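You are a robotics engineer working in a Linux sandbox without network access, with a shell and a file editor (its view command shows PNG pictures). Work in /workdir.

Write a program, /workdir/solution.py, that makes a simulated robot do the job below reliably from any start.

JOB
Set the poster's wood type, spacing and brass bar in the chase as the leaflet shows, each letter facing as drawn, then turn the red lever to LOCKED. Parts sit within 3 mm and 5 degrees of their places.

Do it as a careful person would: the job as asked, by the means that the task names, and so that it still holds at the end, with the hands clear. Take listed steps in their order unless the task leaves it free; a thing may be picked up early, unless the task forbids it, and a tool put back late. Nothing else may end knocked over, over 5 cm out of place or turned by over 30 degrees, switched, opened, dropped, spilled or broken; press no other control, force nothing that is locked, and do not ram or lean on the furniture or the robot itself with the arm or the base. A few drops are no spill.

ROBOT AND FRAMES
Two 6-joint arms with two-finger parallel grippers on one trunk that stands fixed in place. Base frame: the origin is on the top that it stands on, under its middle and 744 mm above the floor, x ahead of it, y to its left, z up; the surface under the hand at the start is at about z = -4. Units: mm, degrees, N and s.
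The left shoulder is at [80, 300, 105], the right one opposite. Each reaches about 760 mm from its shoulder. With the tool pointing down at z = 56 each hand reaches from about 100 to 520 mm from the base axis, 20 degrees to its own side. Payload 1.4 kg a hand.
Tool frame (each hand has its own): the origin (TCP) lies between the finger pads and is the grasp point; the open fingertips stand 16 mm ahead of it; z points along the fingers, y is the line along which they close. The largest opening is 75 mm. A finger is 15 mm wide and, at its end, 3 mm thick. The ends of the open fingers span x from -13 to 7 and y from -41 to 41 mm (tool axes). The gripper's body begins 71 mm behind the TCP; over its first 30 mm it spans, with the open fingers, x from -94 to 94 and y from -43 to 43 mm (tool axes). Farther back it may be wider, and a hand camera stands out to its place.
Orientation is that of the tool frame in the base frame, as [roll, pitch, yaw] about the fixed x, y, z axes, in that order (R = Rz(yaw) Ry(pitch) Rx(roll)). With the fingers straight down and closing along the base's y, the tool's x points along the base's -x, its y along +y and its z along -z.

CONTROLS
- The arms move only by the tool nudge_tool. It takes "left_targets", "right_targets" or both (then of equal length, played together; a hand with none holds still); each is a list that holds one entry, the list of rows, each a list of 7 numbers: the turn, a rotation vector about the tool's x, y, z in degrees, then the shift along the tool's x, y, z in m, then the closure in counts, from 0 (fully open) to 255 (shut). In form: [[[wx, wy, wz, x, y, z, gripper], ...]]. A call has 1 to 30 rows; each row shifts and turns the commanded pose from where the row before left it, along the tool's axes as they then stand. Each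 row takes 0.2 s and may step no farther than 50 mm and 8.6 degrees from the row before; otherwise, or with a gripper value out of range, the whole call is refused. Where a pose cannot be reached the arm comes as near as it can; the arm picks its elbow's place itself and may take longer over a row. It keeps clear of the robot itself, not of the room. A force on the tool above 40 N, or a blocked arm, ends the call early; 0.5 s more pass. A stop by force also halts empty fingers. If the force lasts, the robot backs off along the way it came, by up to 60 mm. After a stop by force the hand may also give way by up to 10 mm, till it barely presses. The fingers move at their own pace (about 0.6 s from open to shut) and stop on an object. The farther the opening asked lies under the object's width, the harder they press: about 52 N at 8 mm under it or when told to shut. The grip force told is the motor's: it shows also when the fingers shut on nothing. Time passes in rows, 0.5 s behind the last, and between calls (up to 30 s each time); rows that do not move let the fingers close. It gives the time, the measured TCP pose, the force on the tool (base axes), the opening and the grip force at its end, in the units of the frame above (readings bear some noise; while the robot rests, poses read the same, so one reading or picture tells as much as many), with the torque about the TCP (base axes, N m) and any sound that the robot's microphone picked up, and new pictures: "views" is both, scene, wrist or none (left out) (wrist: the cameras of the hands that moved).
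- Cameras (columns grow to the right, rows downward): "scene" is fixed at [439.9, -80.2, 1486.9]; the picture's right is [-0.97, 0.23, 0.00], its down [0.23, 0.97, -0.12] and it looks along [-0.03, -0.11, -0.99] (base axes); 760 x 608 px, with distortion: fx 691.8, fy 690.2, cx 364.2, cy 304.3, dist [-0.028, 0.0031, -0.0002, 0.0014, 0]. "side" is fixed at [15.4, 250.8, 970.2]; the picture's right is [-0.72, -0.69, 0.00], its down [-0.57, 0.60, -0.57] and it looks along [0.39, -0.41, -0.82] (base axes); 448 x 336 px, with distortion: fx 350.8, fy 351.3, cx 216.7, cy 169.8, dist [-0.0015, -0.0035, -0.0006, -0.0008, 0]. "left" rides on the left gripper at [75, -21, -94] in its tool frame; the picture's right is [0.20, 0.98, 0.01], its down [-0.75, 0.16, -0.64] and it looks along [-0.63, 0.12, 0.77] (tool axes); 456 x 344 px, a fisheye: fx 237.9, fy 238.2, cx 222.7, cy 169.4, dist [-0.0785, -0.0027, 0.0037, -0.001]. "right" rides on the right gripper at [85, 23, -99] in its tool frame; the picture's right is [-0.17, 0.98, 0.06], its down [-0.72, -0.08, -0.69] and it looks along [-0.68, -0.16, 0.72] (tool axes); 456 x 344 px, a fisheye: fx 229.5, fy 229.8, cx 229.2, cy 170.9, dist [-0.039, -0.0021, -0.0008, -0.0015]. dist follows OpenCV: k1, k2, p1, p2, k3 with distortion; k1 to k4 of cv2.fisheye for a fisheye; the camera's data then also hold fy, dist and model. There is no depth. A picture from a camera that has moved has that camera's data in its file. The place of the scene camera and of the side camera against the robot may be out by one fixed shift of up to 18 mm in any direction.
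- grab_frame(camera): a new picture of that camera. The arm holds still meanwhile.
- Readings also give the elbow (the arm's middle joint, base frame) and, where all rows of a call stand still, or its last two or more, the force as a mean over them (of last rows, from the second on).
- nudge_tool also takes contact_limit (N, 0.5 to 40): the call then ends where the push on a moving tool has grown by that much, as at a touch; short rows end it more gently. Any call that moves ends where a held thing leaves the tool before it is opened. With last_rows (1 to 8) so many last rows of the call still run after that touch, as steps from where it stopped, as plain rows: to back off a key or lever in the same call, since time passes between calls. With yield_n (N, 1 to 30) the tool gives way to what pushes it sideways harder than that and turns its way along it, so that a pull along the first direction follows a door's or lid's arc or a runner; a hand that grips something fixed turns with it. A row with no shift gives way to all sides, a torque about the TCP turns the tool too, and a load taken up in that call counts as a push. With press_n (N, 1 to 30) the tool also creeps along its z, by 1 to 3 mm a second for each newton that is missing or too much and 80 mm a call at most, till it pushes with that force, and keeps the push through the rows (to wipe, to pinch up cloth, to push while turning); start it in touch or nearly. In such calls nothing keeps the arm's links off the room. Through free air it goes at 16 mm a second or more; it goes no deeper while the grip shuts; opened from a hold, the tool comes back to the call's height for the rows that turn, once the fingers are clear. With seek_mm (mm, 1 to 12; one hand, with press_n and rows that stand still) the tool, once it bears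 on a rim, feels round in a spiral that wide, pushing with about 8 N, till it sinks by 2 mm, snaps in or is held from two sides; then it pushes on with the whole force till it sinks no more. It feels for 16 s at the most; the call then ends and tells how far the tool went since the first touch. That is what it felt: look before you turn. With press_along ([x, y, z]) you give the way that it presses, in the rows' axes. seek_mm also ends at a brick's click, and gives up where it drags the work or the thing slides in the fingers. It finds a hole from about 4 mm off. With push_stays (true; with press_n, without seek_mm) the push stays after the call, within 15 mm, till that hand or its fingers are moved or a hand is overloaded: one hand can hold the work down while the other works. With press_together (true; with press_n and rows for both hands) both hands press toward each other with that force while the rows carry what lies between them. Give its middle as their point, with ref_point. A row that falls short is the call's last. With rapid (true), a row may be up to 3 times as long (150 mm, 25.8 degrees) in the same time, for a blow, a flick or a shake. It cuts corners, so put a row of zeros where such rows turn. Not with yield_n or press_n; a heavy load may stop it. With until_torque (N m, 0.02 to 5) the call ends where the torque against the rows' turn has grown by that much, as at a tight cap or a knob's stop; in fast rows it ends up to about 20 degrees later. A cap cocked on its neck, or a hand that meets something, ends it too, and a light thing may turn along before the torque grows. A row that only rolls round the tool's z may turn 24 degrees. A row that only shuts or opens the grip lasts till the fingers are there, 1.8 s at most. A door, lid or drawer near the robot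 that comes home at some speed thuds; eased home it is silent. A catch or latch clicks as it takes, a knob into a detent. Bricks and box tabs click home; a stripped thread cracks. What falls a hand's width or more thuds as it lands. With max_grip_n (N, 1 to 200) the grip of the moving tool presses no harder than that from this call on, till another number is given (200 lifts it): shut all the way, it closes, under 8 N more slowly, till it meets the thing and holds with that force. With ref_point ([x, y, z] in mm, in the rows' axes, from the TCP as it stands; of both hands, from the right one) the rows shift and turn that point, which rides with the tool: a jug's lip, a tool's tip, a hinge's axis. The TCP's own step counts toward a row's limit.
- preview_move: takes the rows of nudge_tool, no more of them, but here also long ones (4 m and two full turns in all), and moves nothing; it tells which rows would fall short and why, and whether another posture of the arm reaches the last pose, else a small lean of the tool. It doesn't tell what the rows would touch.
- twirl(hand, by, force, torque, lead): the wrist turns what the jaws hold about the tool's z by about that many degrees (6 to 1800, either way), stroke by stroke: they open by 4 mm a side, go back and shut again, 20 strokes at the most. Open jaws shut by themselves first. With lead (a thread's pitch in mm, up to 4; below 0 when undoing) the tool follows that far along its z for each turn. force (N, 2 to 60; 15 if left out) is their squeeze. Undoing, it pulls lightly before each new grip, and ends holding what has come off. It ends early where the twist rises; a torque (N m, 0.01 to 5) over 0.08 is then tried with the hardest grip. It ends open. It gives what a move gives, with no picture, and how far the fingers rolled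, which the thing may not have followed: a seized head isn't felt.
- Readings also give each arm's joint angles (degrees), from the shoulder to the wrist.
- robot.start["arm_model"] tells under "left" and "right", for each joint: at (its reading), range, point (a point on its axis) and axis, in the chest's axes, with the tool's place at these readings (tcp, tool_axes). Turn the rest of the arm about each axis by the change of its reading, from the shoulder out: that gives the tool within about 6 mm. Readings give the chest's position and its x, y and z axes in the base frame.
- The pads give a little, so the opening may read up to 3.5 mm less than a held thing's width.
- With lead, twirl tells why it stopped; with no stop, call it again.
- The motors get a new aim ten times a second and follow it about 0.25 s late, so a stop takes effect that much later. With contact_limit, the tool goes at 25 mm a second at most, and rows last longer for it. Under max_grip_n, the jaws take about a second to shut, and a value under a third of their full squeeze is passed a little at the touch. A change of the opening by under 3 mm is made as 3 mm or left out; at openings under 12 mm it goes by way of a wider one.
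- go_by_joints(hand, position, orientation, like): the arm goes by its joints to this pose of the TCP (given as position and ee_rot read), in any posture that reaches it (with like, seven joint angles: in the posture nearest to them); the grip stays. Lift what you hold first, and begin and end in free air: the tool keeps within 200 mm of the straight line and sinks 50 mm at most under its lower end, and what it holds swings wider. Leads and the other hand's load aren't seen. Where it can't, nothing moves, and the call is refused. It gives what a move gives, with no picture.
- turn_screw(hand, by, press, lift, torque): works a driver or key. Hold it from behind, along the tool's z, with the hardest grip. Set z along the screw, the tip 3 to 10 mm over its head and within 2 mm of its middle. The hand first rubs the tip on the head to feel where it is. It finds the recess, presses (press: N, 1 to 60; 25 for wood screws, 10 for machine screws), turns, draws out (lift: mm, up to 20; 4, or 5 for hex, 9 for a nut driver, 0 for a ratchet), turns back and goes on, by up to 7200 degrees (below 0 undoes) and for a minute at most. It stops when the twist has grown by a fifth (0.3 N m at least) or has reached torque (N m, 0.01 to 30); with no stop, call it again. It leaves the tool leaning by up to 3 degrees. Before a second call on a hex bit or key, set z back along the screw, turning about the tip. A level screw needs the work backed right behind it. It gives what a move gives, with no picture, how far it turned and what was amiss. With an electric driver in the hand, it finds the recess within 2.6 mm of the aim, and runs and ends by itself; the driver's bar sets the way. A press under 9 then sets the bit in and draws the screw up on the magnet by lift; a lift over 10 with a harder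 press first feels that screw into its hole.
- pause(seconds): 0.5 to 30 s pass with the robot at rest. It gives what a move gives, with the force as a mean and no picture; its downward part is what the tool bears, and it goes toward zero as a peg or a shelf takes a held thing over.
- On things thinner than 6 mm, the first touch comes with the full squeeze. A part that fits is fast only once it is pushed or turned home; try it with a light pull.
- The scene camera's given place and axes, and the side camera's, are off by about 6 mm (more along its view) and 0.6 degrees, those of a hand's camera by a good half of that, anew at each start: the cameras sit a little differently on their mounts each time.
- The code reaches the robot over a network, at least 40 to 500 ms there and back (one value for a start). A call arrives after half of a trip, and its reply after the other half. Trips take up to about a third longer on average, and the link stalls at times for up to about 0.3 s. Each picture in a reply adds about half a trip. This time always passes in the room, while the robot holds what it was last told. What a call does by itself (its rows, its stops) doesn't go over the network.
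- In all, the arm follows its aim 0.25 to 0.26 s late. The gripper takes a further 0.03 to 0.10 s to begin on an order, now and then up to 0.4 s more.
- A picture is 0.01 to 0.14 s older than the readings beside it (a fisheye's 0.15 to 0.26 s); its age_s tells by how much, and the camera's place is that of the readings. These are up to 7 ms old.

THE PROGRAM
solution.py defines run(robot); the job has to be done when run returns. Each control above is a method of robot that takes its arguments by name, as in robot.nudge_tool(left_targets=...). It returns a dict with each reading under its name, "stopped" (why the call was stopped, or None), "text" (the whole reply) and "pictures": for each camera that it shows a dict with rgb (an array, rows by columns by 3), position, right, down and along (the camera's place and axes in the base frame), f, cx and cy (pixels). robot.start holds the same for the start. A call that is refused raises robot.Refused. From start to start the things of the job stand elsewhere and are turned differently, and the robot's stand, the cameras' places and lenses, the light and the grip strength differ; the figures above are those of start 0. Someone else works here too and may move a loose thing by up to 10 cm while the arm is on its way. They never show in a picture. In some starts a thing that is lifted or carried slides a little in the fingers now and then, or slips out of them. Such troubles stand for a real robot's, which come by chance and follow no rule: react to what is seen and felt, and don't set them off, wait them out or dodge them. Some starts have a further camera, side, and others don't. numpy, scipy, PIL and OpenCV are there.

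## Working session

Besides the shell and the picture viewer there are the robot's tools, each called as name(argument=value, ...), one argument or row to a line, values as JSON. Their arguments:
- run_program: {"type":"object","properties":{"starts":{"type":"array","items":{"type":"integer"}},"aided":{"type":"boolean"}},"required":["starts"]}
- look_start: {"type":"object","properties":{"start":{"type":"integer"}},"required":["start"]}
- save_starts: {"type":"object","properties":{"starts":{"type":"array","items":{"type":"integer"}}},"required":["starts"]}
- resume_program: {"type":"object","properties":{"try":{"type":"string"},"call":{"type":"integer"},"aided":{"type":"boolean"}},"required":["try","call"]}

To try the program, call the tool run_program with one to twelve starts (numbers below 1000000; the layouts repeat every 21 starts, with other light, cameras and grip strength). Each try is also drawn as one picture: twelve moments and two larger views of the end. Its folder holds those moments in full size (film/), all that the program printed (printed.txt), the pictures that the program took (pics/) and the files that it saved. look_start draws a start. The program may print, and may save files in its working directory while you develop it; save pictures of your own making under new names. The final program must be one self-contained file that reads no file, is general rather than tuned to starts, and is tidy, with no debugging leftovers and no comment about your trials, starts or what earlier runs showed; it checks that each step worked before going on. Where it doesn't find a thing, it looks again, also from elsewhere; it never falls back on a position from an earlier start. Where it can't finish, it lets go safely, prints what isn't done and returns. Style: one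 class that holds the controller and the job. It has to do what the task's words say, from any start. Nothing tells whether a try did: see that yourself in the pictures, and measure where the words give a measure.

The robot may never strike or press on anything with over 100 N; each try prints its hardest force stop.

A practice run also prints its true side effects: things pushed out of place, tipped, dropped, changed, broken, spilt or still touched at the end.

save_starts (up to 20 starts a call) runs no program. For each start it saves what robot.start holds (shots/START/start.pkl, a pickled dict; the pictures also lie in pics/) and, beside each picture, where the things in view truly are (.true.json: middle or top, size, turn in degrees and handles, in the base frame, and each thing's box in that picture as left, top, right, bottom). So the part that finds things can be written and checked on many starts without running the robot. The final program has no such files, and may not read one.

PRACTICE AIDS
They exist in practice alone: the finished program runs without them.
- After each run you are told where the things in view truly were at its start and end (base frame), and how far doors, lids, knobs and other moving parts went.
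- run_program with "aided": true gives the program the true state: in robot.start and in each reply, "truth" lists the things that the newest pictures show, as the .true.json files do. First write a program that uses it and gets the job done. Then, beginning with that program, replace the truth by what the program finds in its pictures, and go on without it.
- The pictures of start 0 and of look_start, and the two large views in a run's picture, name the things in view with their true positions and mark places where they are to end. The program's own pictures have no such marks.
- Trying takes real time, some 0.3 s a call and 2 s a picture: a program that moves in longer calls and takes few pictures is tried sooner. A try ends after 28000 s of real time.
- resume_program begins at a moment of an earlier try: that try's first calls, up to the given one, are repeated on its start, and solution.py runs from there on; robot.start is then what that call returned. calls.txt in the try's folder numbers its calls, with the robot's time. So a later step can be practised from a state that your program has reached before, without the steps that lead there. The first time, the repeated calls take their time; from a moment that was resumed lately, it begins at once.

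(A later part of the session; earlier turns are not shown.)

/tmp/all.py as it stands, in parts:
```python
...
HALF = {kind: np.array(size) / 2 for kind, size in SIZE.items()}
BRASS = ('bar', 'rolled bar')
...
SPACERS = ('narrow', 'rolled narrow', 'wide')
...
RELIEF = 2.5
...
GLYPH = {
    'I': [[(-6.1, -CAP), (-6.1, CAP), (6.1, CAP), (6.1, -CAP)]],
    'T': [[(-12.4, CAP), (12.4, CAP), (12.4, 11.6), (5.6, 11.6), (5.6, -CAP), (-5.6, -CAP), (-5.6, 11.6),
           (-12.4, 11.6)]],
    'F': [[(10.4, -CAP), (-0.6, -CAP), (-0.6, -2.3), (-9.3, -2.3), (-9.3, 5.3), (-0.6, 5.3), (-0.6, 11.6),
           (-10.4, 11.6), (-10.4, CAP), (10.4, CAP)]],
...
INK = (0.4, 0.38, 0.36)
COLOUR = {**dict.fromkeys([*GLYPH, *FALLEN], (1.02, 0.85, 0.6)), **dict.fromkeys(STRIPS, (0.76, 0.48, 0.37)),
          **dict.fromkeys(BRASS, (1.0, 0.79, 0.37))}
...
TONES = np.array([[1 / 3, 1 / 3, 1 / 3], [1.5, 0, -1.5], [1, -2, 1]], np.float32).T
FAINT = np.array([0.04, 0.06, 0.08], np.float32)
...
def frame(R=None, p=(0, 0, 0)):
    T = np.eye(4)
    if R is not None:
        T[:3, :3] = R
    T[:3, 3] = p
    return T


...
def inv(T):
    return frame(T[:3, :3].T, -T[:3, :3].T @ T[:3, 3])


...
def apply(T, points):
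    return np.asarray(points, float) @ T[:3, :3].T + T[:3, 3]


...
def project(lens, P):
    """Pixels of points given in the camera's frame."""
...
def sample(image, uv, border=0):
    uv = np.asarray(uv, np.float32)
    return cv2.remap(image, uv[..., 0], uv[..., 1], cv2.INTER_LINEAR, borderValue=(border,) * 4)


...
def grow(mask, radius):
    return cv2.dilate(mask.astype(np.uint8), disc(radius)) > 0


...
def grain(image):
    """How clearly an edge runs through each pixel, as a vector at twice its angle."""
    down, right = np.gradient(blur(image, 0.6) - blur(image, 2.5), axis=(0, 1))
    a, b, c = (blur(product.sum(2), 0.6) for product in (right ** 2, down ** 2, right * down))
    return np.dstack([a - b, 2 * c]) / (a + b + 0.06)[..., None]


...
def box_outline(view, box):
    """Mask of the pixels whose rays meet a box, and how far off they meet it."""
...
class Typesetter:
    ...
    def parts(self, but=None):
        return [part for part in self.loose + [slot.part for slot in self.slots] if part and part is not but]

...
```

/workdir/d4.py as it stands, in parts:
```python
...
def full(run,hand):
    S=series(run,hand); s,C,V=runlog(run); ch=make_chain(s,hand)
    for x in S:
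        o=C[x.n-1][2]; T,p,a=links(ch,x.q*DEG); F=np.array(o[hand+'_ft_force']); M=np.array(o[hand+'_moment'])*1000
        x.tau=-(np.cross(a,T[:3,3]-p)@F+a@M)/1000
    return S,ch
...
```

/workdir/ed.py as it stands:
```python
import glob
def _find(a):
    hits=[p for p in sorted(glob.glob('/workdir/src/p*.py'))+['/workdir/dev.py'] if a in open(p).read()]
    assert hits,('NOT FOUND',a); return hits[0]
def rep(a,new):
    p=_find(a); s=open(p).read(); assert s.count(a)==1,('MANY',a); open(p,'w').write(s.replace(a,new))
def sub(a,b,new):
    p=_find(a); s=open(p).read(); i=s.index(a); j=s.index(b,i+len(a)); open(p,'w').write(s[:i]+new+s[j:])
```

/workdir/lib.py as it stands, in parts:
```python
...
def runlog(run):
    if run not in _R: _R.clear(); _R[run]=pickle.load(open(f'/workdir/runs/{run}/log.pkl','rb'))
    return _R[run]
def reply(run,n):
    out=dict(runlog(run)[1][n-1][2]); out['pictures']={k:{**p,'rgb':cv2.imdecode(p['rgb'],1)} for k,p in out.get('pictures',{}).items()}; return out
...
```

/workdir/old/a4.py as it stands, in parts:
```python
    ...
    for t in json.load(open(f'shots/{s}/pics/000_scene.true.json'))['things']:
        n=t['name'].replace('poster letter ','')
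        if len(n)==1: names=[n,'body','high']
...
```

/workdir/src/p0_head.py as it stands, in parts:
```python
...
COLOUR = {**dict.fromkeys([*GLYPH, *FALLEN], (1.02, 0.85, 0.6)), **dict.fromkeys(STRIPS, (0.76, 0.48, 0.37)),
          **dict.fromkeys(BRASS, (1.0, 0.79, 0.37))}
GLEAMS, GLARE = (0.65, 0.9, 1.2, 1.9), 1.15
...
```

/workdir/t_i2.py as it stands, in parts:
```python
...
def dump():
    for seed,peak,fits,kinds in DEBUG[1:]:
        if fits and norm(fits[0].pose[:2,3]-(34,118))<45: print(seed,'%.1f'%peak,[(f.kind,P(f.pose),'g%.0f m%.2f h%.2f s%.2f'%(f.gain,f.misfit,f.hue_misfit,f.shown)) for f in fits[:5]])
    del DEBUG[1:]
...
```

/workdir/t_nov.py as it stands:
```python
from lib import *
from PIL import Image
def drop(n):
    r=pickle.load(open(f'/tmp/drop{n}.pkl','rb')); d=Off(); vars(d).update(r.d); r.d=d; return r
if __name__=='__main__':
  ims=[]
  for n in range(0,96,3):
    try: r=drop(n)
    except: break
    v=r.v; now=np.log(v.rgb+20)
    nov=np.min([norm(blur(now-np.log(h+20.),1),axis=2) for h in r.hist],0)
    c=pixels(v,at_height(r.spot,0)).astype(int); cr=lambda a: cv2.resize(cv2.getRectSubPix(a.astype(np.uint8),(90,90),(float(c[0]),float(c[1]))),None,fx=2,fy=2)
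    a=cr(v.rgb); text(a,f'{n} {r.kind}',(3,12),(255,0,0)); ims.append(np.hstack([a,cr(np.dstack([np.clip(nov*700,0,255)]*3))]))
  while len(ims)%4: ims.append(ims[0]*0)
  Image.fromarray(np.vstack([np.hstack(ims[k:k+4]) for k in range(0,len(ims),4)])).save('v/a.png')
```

View /workdir/v/a.png

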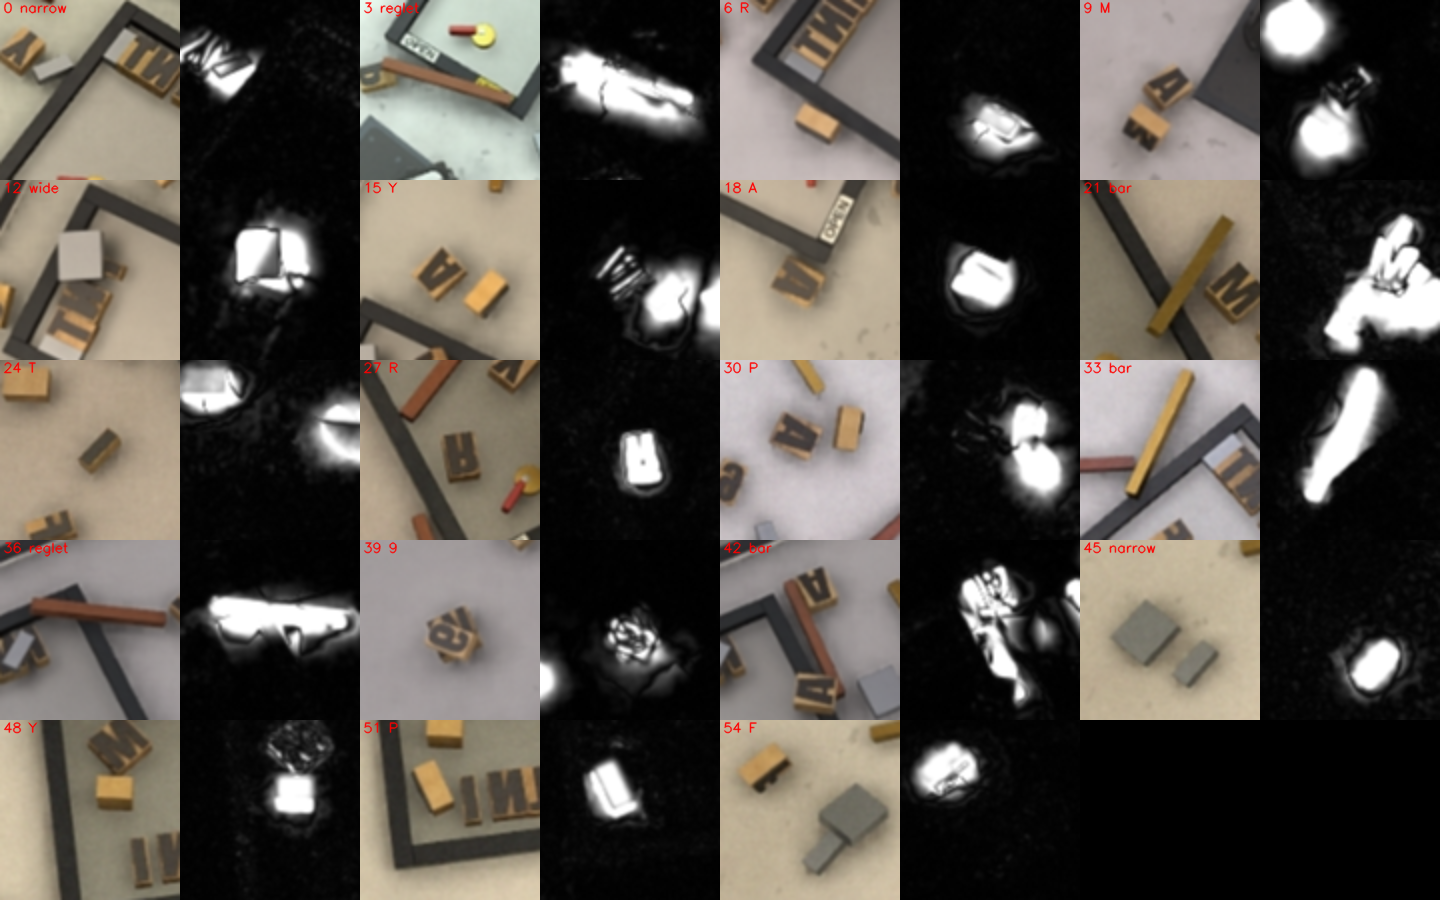

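```bash
cd /workdir && export OMP_NUM_THREADS=1 && cat > src/p4b_tumbled.py <<'E'
# ------------------------------------------- parts that may lie any way up


@functools.lru_cache(maxsize=None)
def surface(kind):
    """Points on a part's faces, with their normals by area and their ink; points on its edges, with their runs."""
    half, counts = HALF[kind], np.ceil(HALF[kind] / 2.2).astype(int)
    marks = [np.r_[-1, (np.arange(n) + 0.5) * 2 / n - 1, 1] for n in counts]
    grid = np.array(list(itertools.product(*marks)))
    outward, points = np.trunc(grid), grid * half
    face, edge = (np.abs(outward).sum(1) == k for k in (1, 2))
    inked = np.array([sum(cv2.pointPolygonTest(np.float32(ring), tuple(point[:2]), False) > 0
                          for ring in GLYPH.get(kind, ())) == 1 for point in points]) & (grid[:, 2] == 1)
    points[~inked, 2] = np.minimum(points[~inked, 2], half[2] - RELIEF * (kind in GLYPH))
    sides = 2 * half / counts
    return Record(points=points[outward.any(1)], faces=points[face], normals=outward[face] * sides.prod() / sides,
                  inked=inked[face], edges=points[edge], outward=outward[edge], runs=(outward[edge] == 0) * sides)


def unlike(view, colour, dimmest, brightest):
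    """How unlike a colour each pixel is, from 0 to 1, in whatever light."""
    tone = np.float32(colour) @ TONES
    light = np.clip(view.tones @ tone / (tone @ tone), dimmest, brightest)
    miss = ((view.tones - light[..., None] * tone) ** 2).sum(2)
    return miss / (miss + 0.03)


def evidence(view, kind, things, news=None):
    """For each pixel, how much it speaks for a part's body and for its ink, and how far off known things are.
    These are boxes, each with its colours. News tells where the picture has changed."""
    depth, odd = np.full(view.gray.shape, 1e4, np.float32), unlike(view, (1, 1, 1), 0.8, 1.1)
    for box, colours in things:
        shape, distance = box_outline(view, box)
        if shape.any():
            depth = np.minimum(depth, distance)
            own = np.min([unlike(view, colour, 0.4, 1.5) for colour in colours], 0) + 0.15 * (len(colours) - 1)
            odd = np.where(grow(~shape, 2), np.where(grow(shape, 2), np.minimum(odd, own), odd), own)
    if news is not None:
        odd = (odd + 0.5) * news / 1.5
    gains = [(odd - unlike(view, colour, 0.4, 1.6)) * ~view.hidden for colour in (COLOUR[kind], INK)]
    edges = grain(view.tones / FAINT) * (~grow(view.hidden, 2) * (1 if news is None else news))[..., None]
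    return Record(view=view, faces=np.float32(np.dstack(gains + [depth])), edges=np.float32(np.dstack([edges, depth])))


def likeness(clue, kind, turns, places):
    """How well each of many poses of a part suits the evidence of one picture."""
    view, shape = clue.view, surface(kind)
    R, p = view.pose[:3, :3].T @ turns, apply(inv(view.pose), places) / view.scale
    eyes = -np.einsum('nij,ni->nj', R, p)

    def look_up(points, image):
        P = np.float32(points @ R.transpose(0, 2, 1) + p[:, None])
        uv = project(view.lens, P)
        found = sample(image, uv)
        return uv, found, found[..., 2] > norm(P, axis=-1) * view.scale - 4

    _, found, free = look_up(shape.faces, clue.faces)
    areas = np.maximum(eyes @ shape.normals.T - (shape.normals * shape.faces).sum(1), 0) / norm(p, axis=1)[:, None]
    score = (np.where(shape.inked, found[..., 1], found[..., 0]) * areas * free).sum(1)
    uv, found, free = look_up(shape.edges, clue.edges)
    run = (look_up(shape.edges + shape.runs, clue.edges)[0] - uv) @ (1, 1j) + 1e-6
    along = -(run.conj() ** 2 * (found[..., :2] @ (1, 1j))).real / np.abs(run) ** 2
    free &= ((eyes[:, None] - shape.edges) * shape.outward > 0).any(-1)
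    return score + EW * ((along - 0.3) * np.abs(run) * free).sum(1) * norm(p, axis=1) / view.lens['f']


def resting_poses(kind, clues, spots, ground, random):
    """Poses, best first, in which a part may have come to rest near the spots. Ground gives the height at points."""
    points = surface(kind).points * clues[0].view.scale
    states = np.c_[spots, np.zeros(len(spots))]
    turns = np.resize(Rotation.create_group('O').as_matrix(), (len(spots), 3, 3))
    turns = Rotation.from_rotvec(random.uniform(0, 7, (len(spots), 1)) * (0, 0, 1)).as_matrix() @ turns
    for spread, kept in zip(np.geomspace(1, 0.1, ROUNDS), np.geomspace(len(spots), 12, ROUNDS).astype(int)):
        count = 1500 // len(states)
        steps = random.normal(0, spread * np.array([8, 8, 1.5, 0.3, 0.3, 0.3]), (len(states), count, 6))
        steps = (steps * (random.random(steps.shape) < 0.6) * (np.arange(count) > 0)[:, None]).reshape(-1, 6)
        states = np.repeat(states, count, 0) + steps[:, :3]
        turns = Rotation.from_rotvec(steps[:, 3:]).as_matrix() @ np.repeat(turns, count, 0)
        turned = points @ turns.transpose(0, 2, 1)
        heights = (ground(turned[..., :2] + states[:, None, :2]) - turned[..., 2]).max(1)
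        places = states + heights[:, None] * (0, 0, 1)
        scores = sum(likeness(clue, kind, turns, places) for clue in clues) - ZW * heights - 8 * states[:, 2] ** 2
        best = scores.reshape(-1, count).argmax(1) + np.arange(0, len(scores), count)
        best = best[np.argsort(-scores[best])[:kept]]
        states, turns = states[best], turns[best]
    return [frame(R, p) for R, p in zip(turns, places[best])], scores[best]


EW, ZW, ROUNDS = 3, 12, 24
E
python3 - <<'E'
from ed import *
rep("""          **dict.fromkeys(BRASS, (1.0, 0.79, 0.37))}""","""          **dict.fromkeys(BRASS, (1.0, 0.79, 0.37)), **dict.fromkeys(SPACERS, (0.82, 0.84, 0.88))}""")
E
cat > t_tum.py <<'E'
from t_nov import *
import sys,time
NAME={'narrow':'narrow spacing block','wide':'wide spacing block','reglet':'reglet strip',**{k:'poster letter '+k.lower() for k in GLYPH}}
def truth(r):
    d=r.d; T=d.arms[0].base.copy(); tr=[t for t in r.truth]
    for it in range(3):
        A,B=[],[]
        for p in d.parts():
            c=[apply(T,t['centre']) for t in tr if t['name']==NAME.get(p.kind)]
            if c:
                c=min(c,key=lambda c:norm((c-p.pose[:3,3])[:2]))
                if norm((c-p.pose[:3,3])[:2])<(45,12,5)[it]: A.append(c);B.append(p.pose[:3,3])
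        A,B=np.array(A),np.array(B); R=Rotation.align_vectors(B-B.mean(0),A-A.mean(0))[0].as_matrix(); T=frame(R,B.mean(0)-R@A.mean(0))@T
    return T
def setup(r):
    """truth of the dropped part; earlier drops are added as clutter from the truth"""
    d=r.d; T=truth(r); V=runlog(r.run)[2]; k=[k for k in range(r.i) if V[k][1]=='scene']
    old=[t for j in k for t in reply(r.run,V[j][0])['truth']]
    c=[(min(norm(np.subtract(t['centre'],o['centre'])) for o in old if o['name']==t['name']),t) for t in r.truth if t['name']==NAME.get(r.kind) and any(o['name']==t['name'] for o in old)]
    c=[x for x in c if x[0]>8]
    if not c: return None
    t=max(c,key=lambda x:x[0])[1]; return apply(T,t['centre']),t.get('tilt',0)
if __name__=='__main__':
    out={}
    for n in range(55):
        r=drop(n); out[n]=setup(r); print(n,r.run[-3:],r.kind,len(r.views),[v.sighted for v in r.views],out[n] and ('%.0f away z %.0f tilt %s'%(norm(out[n][0][:2]-r.spot),out[n][0][2],out[n][1])))
    pickle.dump(out,open('/tmp/droptruth.pkl','wb'))
E
python3 t_tum.py | sed 's/True/T/g; s/False/F/g'
```

```text
0 300 narrow 3 [T, T, T] None
1 300 F 3 [T, T, T] 18 away z 22 tilt 74
2 300 R 3 [T, T, T] 14 away z 12 tilt 0
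3 301 reglet 2 [T, T] 6 away z 25 tilt 1
4 301 F 3 [T, T, T] 117 away z 7 tilt 90
5 302 reglet 3 [F, T, T] 10 away z 15 tilt 77
6 302 R 3 [T, T, T] 39 away z 9 tilt 90
7 302 9 3 [F, T, T] None
8 302 narrow 3 [F, F, F] None
9 302 M 2 [F, T] 56 away z 15 tilt 90
10 302 I 3 [T, F, T] 79 away z 2 tilt 90
11 302 Y 3 [T, F, T] 51 away z 6 tilt 180
12 305 wide 3 [T, T, T] 11 away z 31 tilt 0
13 305 M 3 [T, T, T] 1 away z 20 tilt 25
14 305 reglet 3 [F, F, T] 66 away z 0 tilt 90
15 305 Y 3 [T, F, F] 48 away z 11 tilt 90
16 305 P 3 [T, T, T] 70 away z 6 tilt 180
17 305 bar 3 [T, T, T] None
18 305 A 3 [T, T, F] 16 away z 6 tilt 0
19 305 I 3 [T, T, T] 13 away z 12 tilt 0
20 307 reglet 3 [T, T, F] 23 away z 2 tilt 180
21 307 bar 3 [T, T, T] None
22 307 Y 3 [T, T, T] 6 away z 11 tilt 0
23 307 reglet 3 [T, T, T] 33 away z 6 tilt 90
24 307 T 3 [F, T, T] 91 away z 6 tilt 180
25 307 9 3 [T, T, T] None
26 307 A 3 [T, T, T] 44 away z 6 tilt 180
27 307 R 3 [T, T, T] 12 away z 11 tilt 0
28 310 R 3 [T, T, T] 70 away z 7 tilt 180
29 310 F 3 [T, T, T] 10 away z 12 tilt 0
30 310 P 3 [F, F, F] 48 away z 9 tilt 90
31 310 Y 3 [T, T, T] 40 away z 12 tilt 180
32 310 R 3 [F, F, F] 69 away z 10 tilt 90
33 310 bar 3 [T, T, T] None
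34 310 narrow 3 [F, T, T] None
35 312 narrow 3 [T, T, T] None
36 312 reglet 3 [T, T, T] 17 away z 19 tilt 84
37 312 A 3 [T, T, T] 31 away z 25 tilt 0
38 312 F 3 [F, F, F] 126 away z 6 tilt 90
39 312 9 2 [T, F] None
40 312 R 2 [T, T] 10 away z 25 tilt 0
41 312 A 3 [T, T, T] 33 away z 6 tilt 0
42 312 bar 3 [T, T, T] None
43 312 reglet 3 [T, T, F] 16 away z 24 tilt 0
44 316 reglet 3 [F, T, T] 31 away z 2 tilt 0
45 316 narrow 3 [T, F, F] None
46 316 wide 3 [F, F, T] 28 away z 10 tilt 21
47 316 M 3 [T, T, T] 7 away z 11 tilt 0
48 316 Y 3 [T, T, T] 24 away z 21 tilt 90
49 316 A 3 [T, T, T] 32 away z 20 tilt 148
50 316 R 3 [T, T, T] 51 away z 11 tilt 180
51 316 P 3 [T, T, T] 24 away z 13 tilt 90
52 316 R 3 [F, F, F] 91 away z 7 tilt 180
53 316 A 2 [T, T] 66 away z 7 tilt 180
54 316 F 3 [F, F, F] 59 away z 7 tilt 90
```

```bash
cd /workdir && ls && wc -l src/*.py && cat build.sh && cat src/p0_head.py
```

```text
__pycache__
a10.py
a11.py
a2.py
a3.py
a5.py
a9.py
b1.py
b10.py
b2.py
b3.py
b4.py
b5.py
b6.py
b7.py
b8.py
b9.py
build.sh
c1.py
c2.py
c3.py
c4.py
c5.py
c6.py
c7.py
c8.py
c9.py
cal4.pkl
chk.py
d1.py
d2.py
d3.py
d4.py
d5.py
d6.py
d7.py
d8.py
d9.py
det.pkl
dev.py
e1.py
e2.py
e3.py
e4.py
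e5.py
e6.py
e7.py
ed.py
edge.py
exp_base.py
f1.py
f10.py
f2.py
f3.py
f4.py
f5.py
f6.py
f7.py
f8.py
f9.py
fin.py
g1.py
g2.py
g3.py
g4.py
g5.py
g6.pkl
g6.py
g7.py
g8.py
g9.pkl
g9.py
geo.py
j_drop.py
j_exp.py
j_roll.py
j_top.py
lev.pkl
lg.sh
lib.py
mkdrops.py
mont.py
near.pkl
old
parts.py
pics
plotstate.py
pv.pkl
runs
scenes.pkl
ser.pkl
shots
sm.py
solution.py
spacer_scenes.pkl
spacer_views.pkl
spacers.pkl
src
start0
surveys.pkl
t_cd.py
t_cd2.py
t_clip.py
t_f.py
t_i.py
t_i2.py
t_ink.py
t_load.py
t_load2.py
t_load3.py
t_load4.py
t_look.py
t_marg.py
t_meet.py
t_n.py
t_nov.py
t_p.py
t_pen.py
t_q.py
t_rim.py
t_roll.py
t_shed.py
t_sur.py
t_tab.py
t_tum.py
t_two.py
t_x.py
util.py
v
vw.py
x1.py
x2.py
x3.py
x4.py
x5.py
   105 src/p0_head.py
   199 src/p1_geometry.py
   127 src/p2_edges.py
    28 src/p3_cards.py
   318 src/p4_parts.py
    89 src/p4b_tumbled.py
   541 src/p5_class.py
   747 src/p6_job.py
     4 src/p9_tail.py
  2158 total
#!/bin/bash
cd /workdir; cat src/p*.py dev.py "$@" > solution.py; python3 -m py_compile solution.py
python3 chk.py
"""Sets the poster's type, spacing and brass bar in the chase and locks it."""
import contextlib
import functools
import itertools
import re
from types import SimpleNamespace as Record

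import cv2
import numpy as np
from numpy.linalg import norm
from scipy.ndimage import gaussian_filter1d, maximum_filter1d
from scipy.optimize import least_squares
from scipy.spatial.transform import Rotation

DEG = np.pi / 180
JOINTS = [0, 1, 3, 4, 5, 6]
WRIST = (-44, 0, -170)
INNER, WALL, WALL_TOP, WALL_FOOT = np.array([109.05, 72.2]), 16.9, 12.85, -1.3
NORMALS = np.array([[1, 0, 0], [0, 1, 0], [-1, 0, 0], [0, -1, 0.0]])
CORNERS = np.array([[1, -1], [1, 1], [-1, 1], [-1, -1.0]])
EDGE_BIAS = 0.17

# The two cards lean back on stands: width, height and printed patches (middle, height, width, tallness, darkening).
CARD_LEAN = 30 * DEG
CARDS = [(430, 310, [(a, b, 44, 58, 1) for a in (-155, -52, 52, 155) for b in (133, 222)]
          + [(-104, 50, 54, 72, 1), (104, 50, 54, 72, 1), (0, 291, 396, 12, 1)]),
         (254, 317, [(0, 143, 208, 279, 1), (0, 143, 168, 241, -0.3)])]

# Parts: x along the width, y to the top of the letter, z up. A part on its side is a kind of its own; a fallen
# letter faces x.
WIDTH = {'P': 25.5, 'R': 28.3, 'I': 14.1, 'N': 31.1, 'T': 27, 'F': 22.7, 'A': 32.6, 'M': 39.7, 'Y': 29.7, '9': 24.1}
FALLEN = {'fallen ' + letter: letter for letter in WIDTH}
ROLLED = {'rolled ' + kind: kind for kind in ('narrow', 'reglet', 'bar')}
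RIGHTED = {**FALLEN, **ROLLED}
OTHER_SIDE = {**ROLLED, **{kind: rolled for rolled, kind in ROLLED.items()}}
SIZE = {**{letter: (width, 40, 22) for letter, width in WIDTH.items()},
        **{kind: (22, 40, WIDTH[letter]) for kind, letter in FALLEN.items()},
        'narrow': (16.6, 40, 14.1), 'wide': (44.9, 40, 14.1), 'reglet': (142.8, 12, 14.1), 'bar': (142.8, 12, 14.1),
        'rolled narrow': (14.1, 40, 16.6), 'rolled reglet': (142.8, 14.1, 12), 'rolled bar': (142.8, 14.1, 12)}
HALF = {kind: np.array(size) / 2 for kind, size in SIZE.items()}
BRASS = ('bar', 'rolled bar')
STRIPS = ('reglet', 'rolled reglet') + BRASS
SPACERS = ('narrow', 'rolled narrow', 'wide')
EITHER_WAY = ('I', 'N') + SPACERS + STRIPS
RELIEF = 2.5
CAP = 19
GLYPH = {
    'I': [[(-6.1, -CAP), (-6.1, CAP), (6.1, CAP), (6.1, -CAP)]],
    'T': [[(-12.4, CAP), (12.4, CAP), (12.4, 11.6), (5.6, 11.6), (5.6, -CAP), (-5.6, -CAP), (-5.6, 11.6),
           (-12.4, 11.6)]],
    'F': [[(10.4, -CAP), (-0.6, -CAP), (-0.6, -2.3), (-9.3, -2.3), (-9.3, 5.3), (-0.6, 5.3), (-0.6, 11.6),
           (-10.4, 11.6), (-10.4, CAP), (10.4, CAP)]],
    'R': [[(13.4, CAP), (13.4, -CAP), (2.3, -CAP), (2.3, -2.8), (-2.3, -3.2), (-2.3, -CAP), (-13.2, -CAP), (-13, -4),
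           (-9, 0.5), (-13, 5), (-13, 13), (-10, 17.5), (-4, CAP)],
          [(-2.3, 4.5), (2.3, 4.5), (2.3, 11.7), (-2.3, 11.7)]],
    'P': [[(12, CAP), (12, -CAP), (1, -CAP), (1, -3.5), (-6, -3), (-11.5, 2), (-12, 12), (-9, 17.5), (-3, CAP)],
          [(-2.5, 4), (1, 4), (1, 11.7), (-2.5, 11.7)]],
    'N': [[(-14.7, -CAP), (-14.7, CAP), (-4.7, CAP), (-4.7, 1), (4.5, CAP), (14.7, CAP), (14.7, -CAP), (4.7, -CAP),
           (4.7, -1), (-4.5, -CAP)]],
    'A': [[(-15.4, -CAP), (-9.3, CAP), (9.3, CAP), (15.4, -CAP), (4.2, -CAP), (3.2, -13), (-3.2, -13), (-4.2, -CAP)],
          [(-2.5, -5.7), (2.5, -5.7), (0, 12)]],
    'M': [[(-19, -CAP), (-19, CAP), (-4, CAP), (0, -1), (4, CAP), (19, CAP), (19, -CAP), (10, -CAP), (10, 6),
           (4, -CAP), (-4, -CAP), (-10, 6), (-10, -CAP)]],
    'Y': [[(-14, CAP), (-3, CAP), (0, 8), (3, CAP), (14, CAP), (5.3, -6), (5.3, -CAP), (-5.3, -CAP), (-5.3, -6)]],
    '9': [[(-11, 11), (-8, 17), (0, CAP), (8, 17), (11, 11), (11, 0), (8, -4.5), (-1.5, -4), (-1.5, -11), (1.5, -11),
           (2, -7.5), (11, -7.5), (10.5, -14), (6, -18.3), (-3, -CAP), (-8.5, -17), (-11, -11)],
          [(-1.7, 2.5), (1.7, 2.5), (1.7, 11.5), (-1.7, 11.5)]],
}
FAMILIES = (tuple(GLYPH), ('reglet', 'bar'), ('narrow', 'wide'), tuple(FALLEN), *((kind,) for kind in ROLLED))

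# Colours are relative to the bare table; TONES turns them into lightness, warmth and tint.
INK = (0.4, 0.38, 0.36)
COLOUR = {**dict.fromkeys([*GLYPH, *FALLEN], (1.02, 0.85, 0.6)), **dict.fromkeys(STRIPS, (0.76, 0.48, 0.37)),
          **dict.fromkeys(BRASS, (1.0, 0.79, 0.37)), **dict.fromkeys(SPACERS, (0.82, 0.84, 0.88))}
GLEAMS, GLARE = (0.65, 0.9, 1.2, 1.9), 1.15
TONES = np.array([[1 / 3, 1 / 3, 1 / 3], [1.5, 0, -1.5], [1, -2, 1]], np.float32).T
FAINT = np.array([0.04, 0.06, 0.08], np.float32)

# The forme from the far wall to the lever; each line from the robot's right to its left.
FORME = [('P', 'R', 'I', 'N', 'T', 'narrow'), ('reglet',), ('F', 'A', 'I', 'R', 'wide'), ('reglet',),
         ('M', 'A', 'Y', 'narrow', '9'), ('bar',)]
SHORT = 11
BED = 5.2
PIVOT, CAM_TOP, LEVER_TOP, LEVER_WIDTH = np.array([-65.2, 0]), 8.2, 18.3, 6.8
OPEN, LOCKED = 120 * DEG, 240 * DEG

# The hand, in the tool's frame (mm). A finger: z, x of its back edge, its thickness.
FINGER = np.array([(15.5, -3, 2.5), (0, -16, 4.6), (-13, -28, 6.8), (-43, -56, 19.5), (-71, -70, 24)])
FINGER_FRONT = 7.3
PALM = np.array([(-94, y, z) for y in range(-44, 45, 11) for z in (-71, -86, -101)])
PAD = np.array([0.5, 0, 10])
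WIDEST = 75
SLACK = np.array([0.18, 0.66, 0.5, 0.35, 0.25, 0.13]) * DEG
BAR_WEIGHT = 2.0
STIFFNESS = np.array([80, 80, 80, 40, 10, 10]) * 1000
TILTS = (0, 10, -10, 20, -20, 28, -28, 36, -33)
RIGHTING = 68 * DEG
PLAY = 0.17 * DEG
FOLDED = np.array([0, 12, 92, 76, 90, 0]) * DEG
STRETCHED = 36 * DEG
BODY_ZONE = 160
HOVER = 42
MAST_LEAN = 15 * DEG
```

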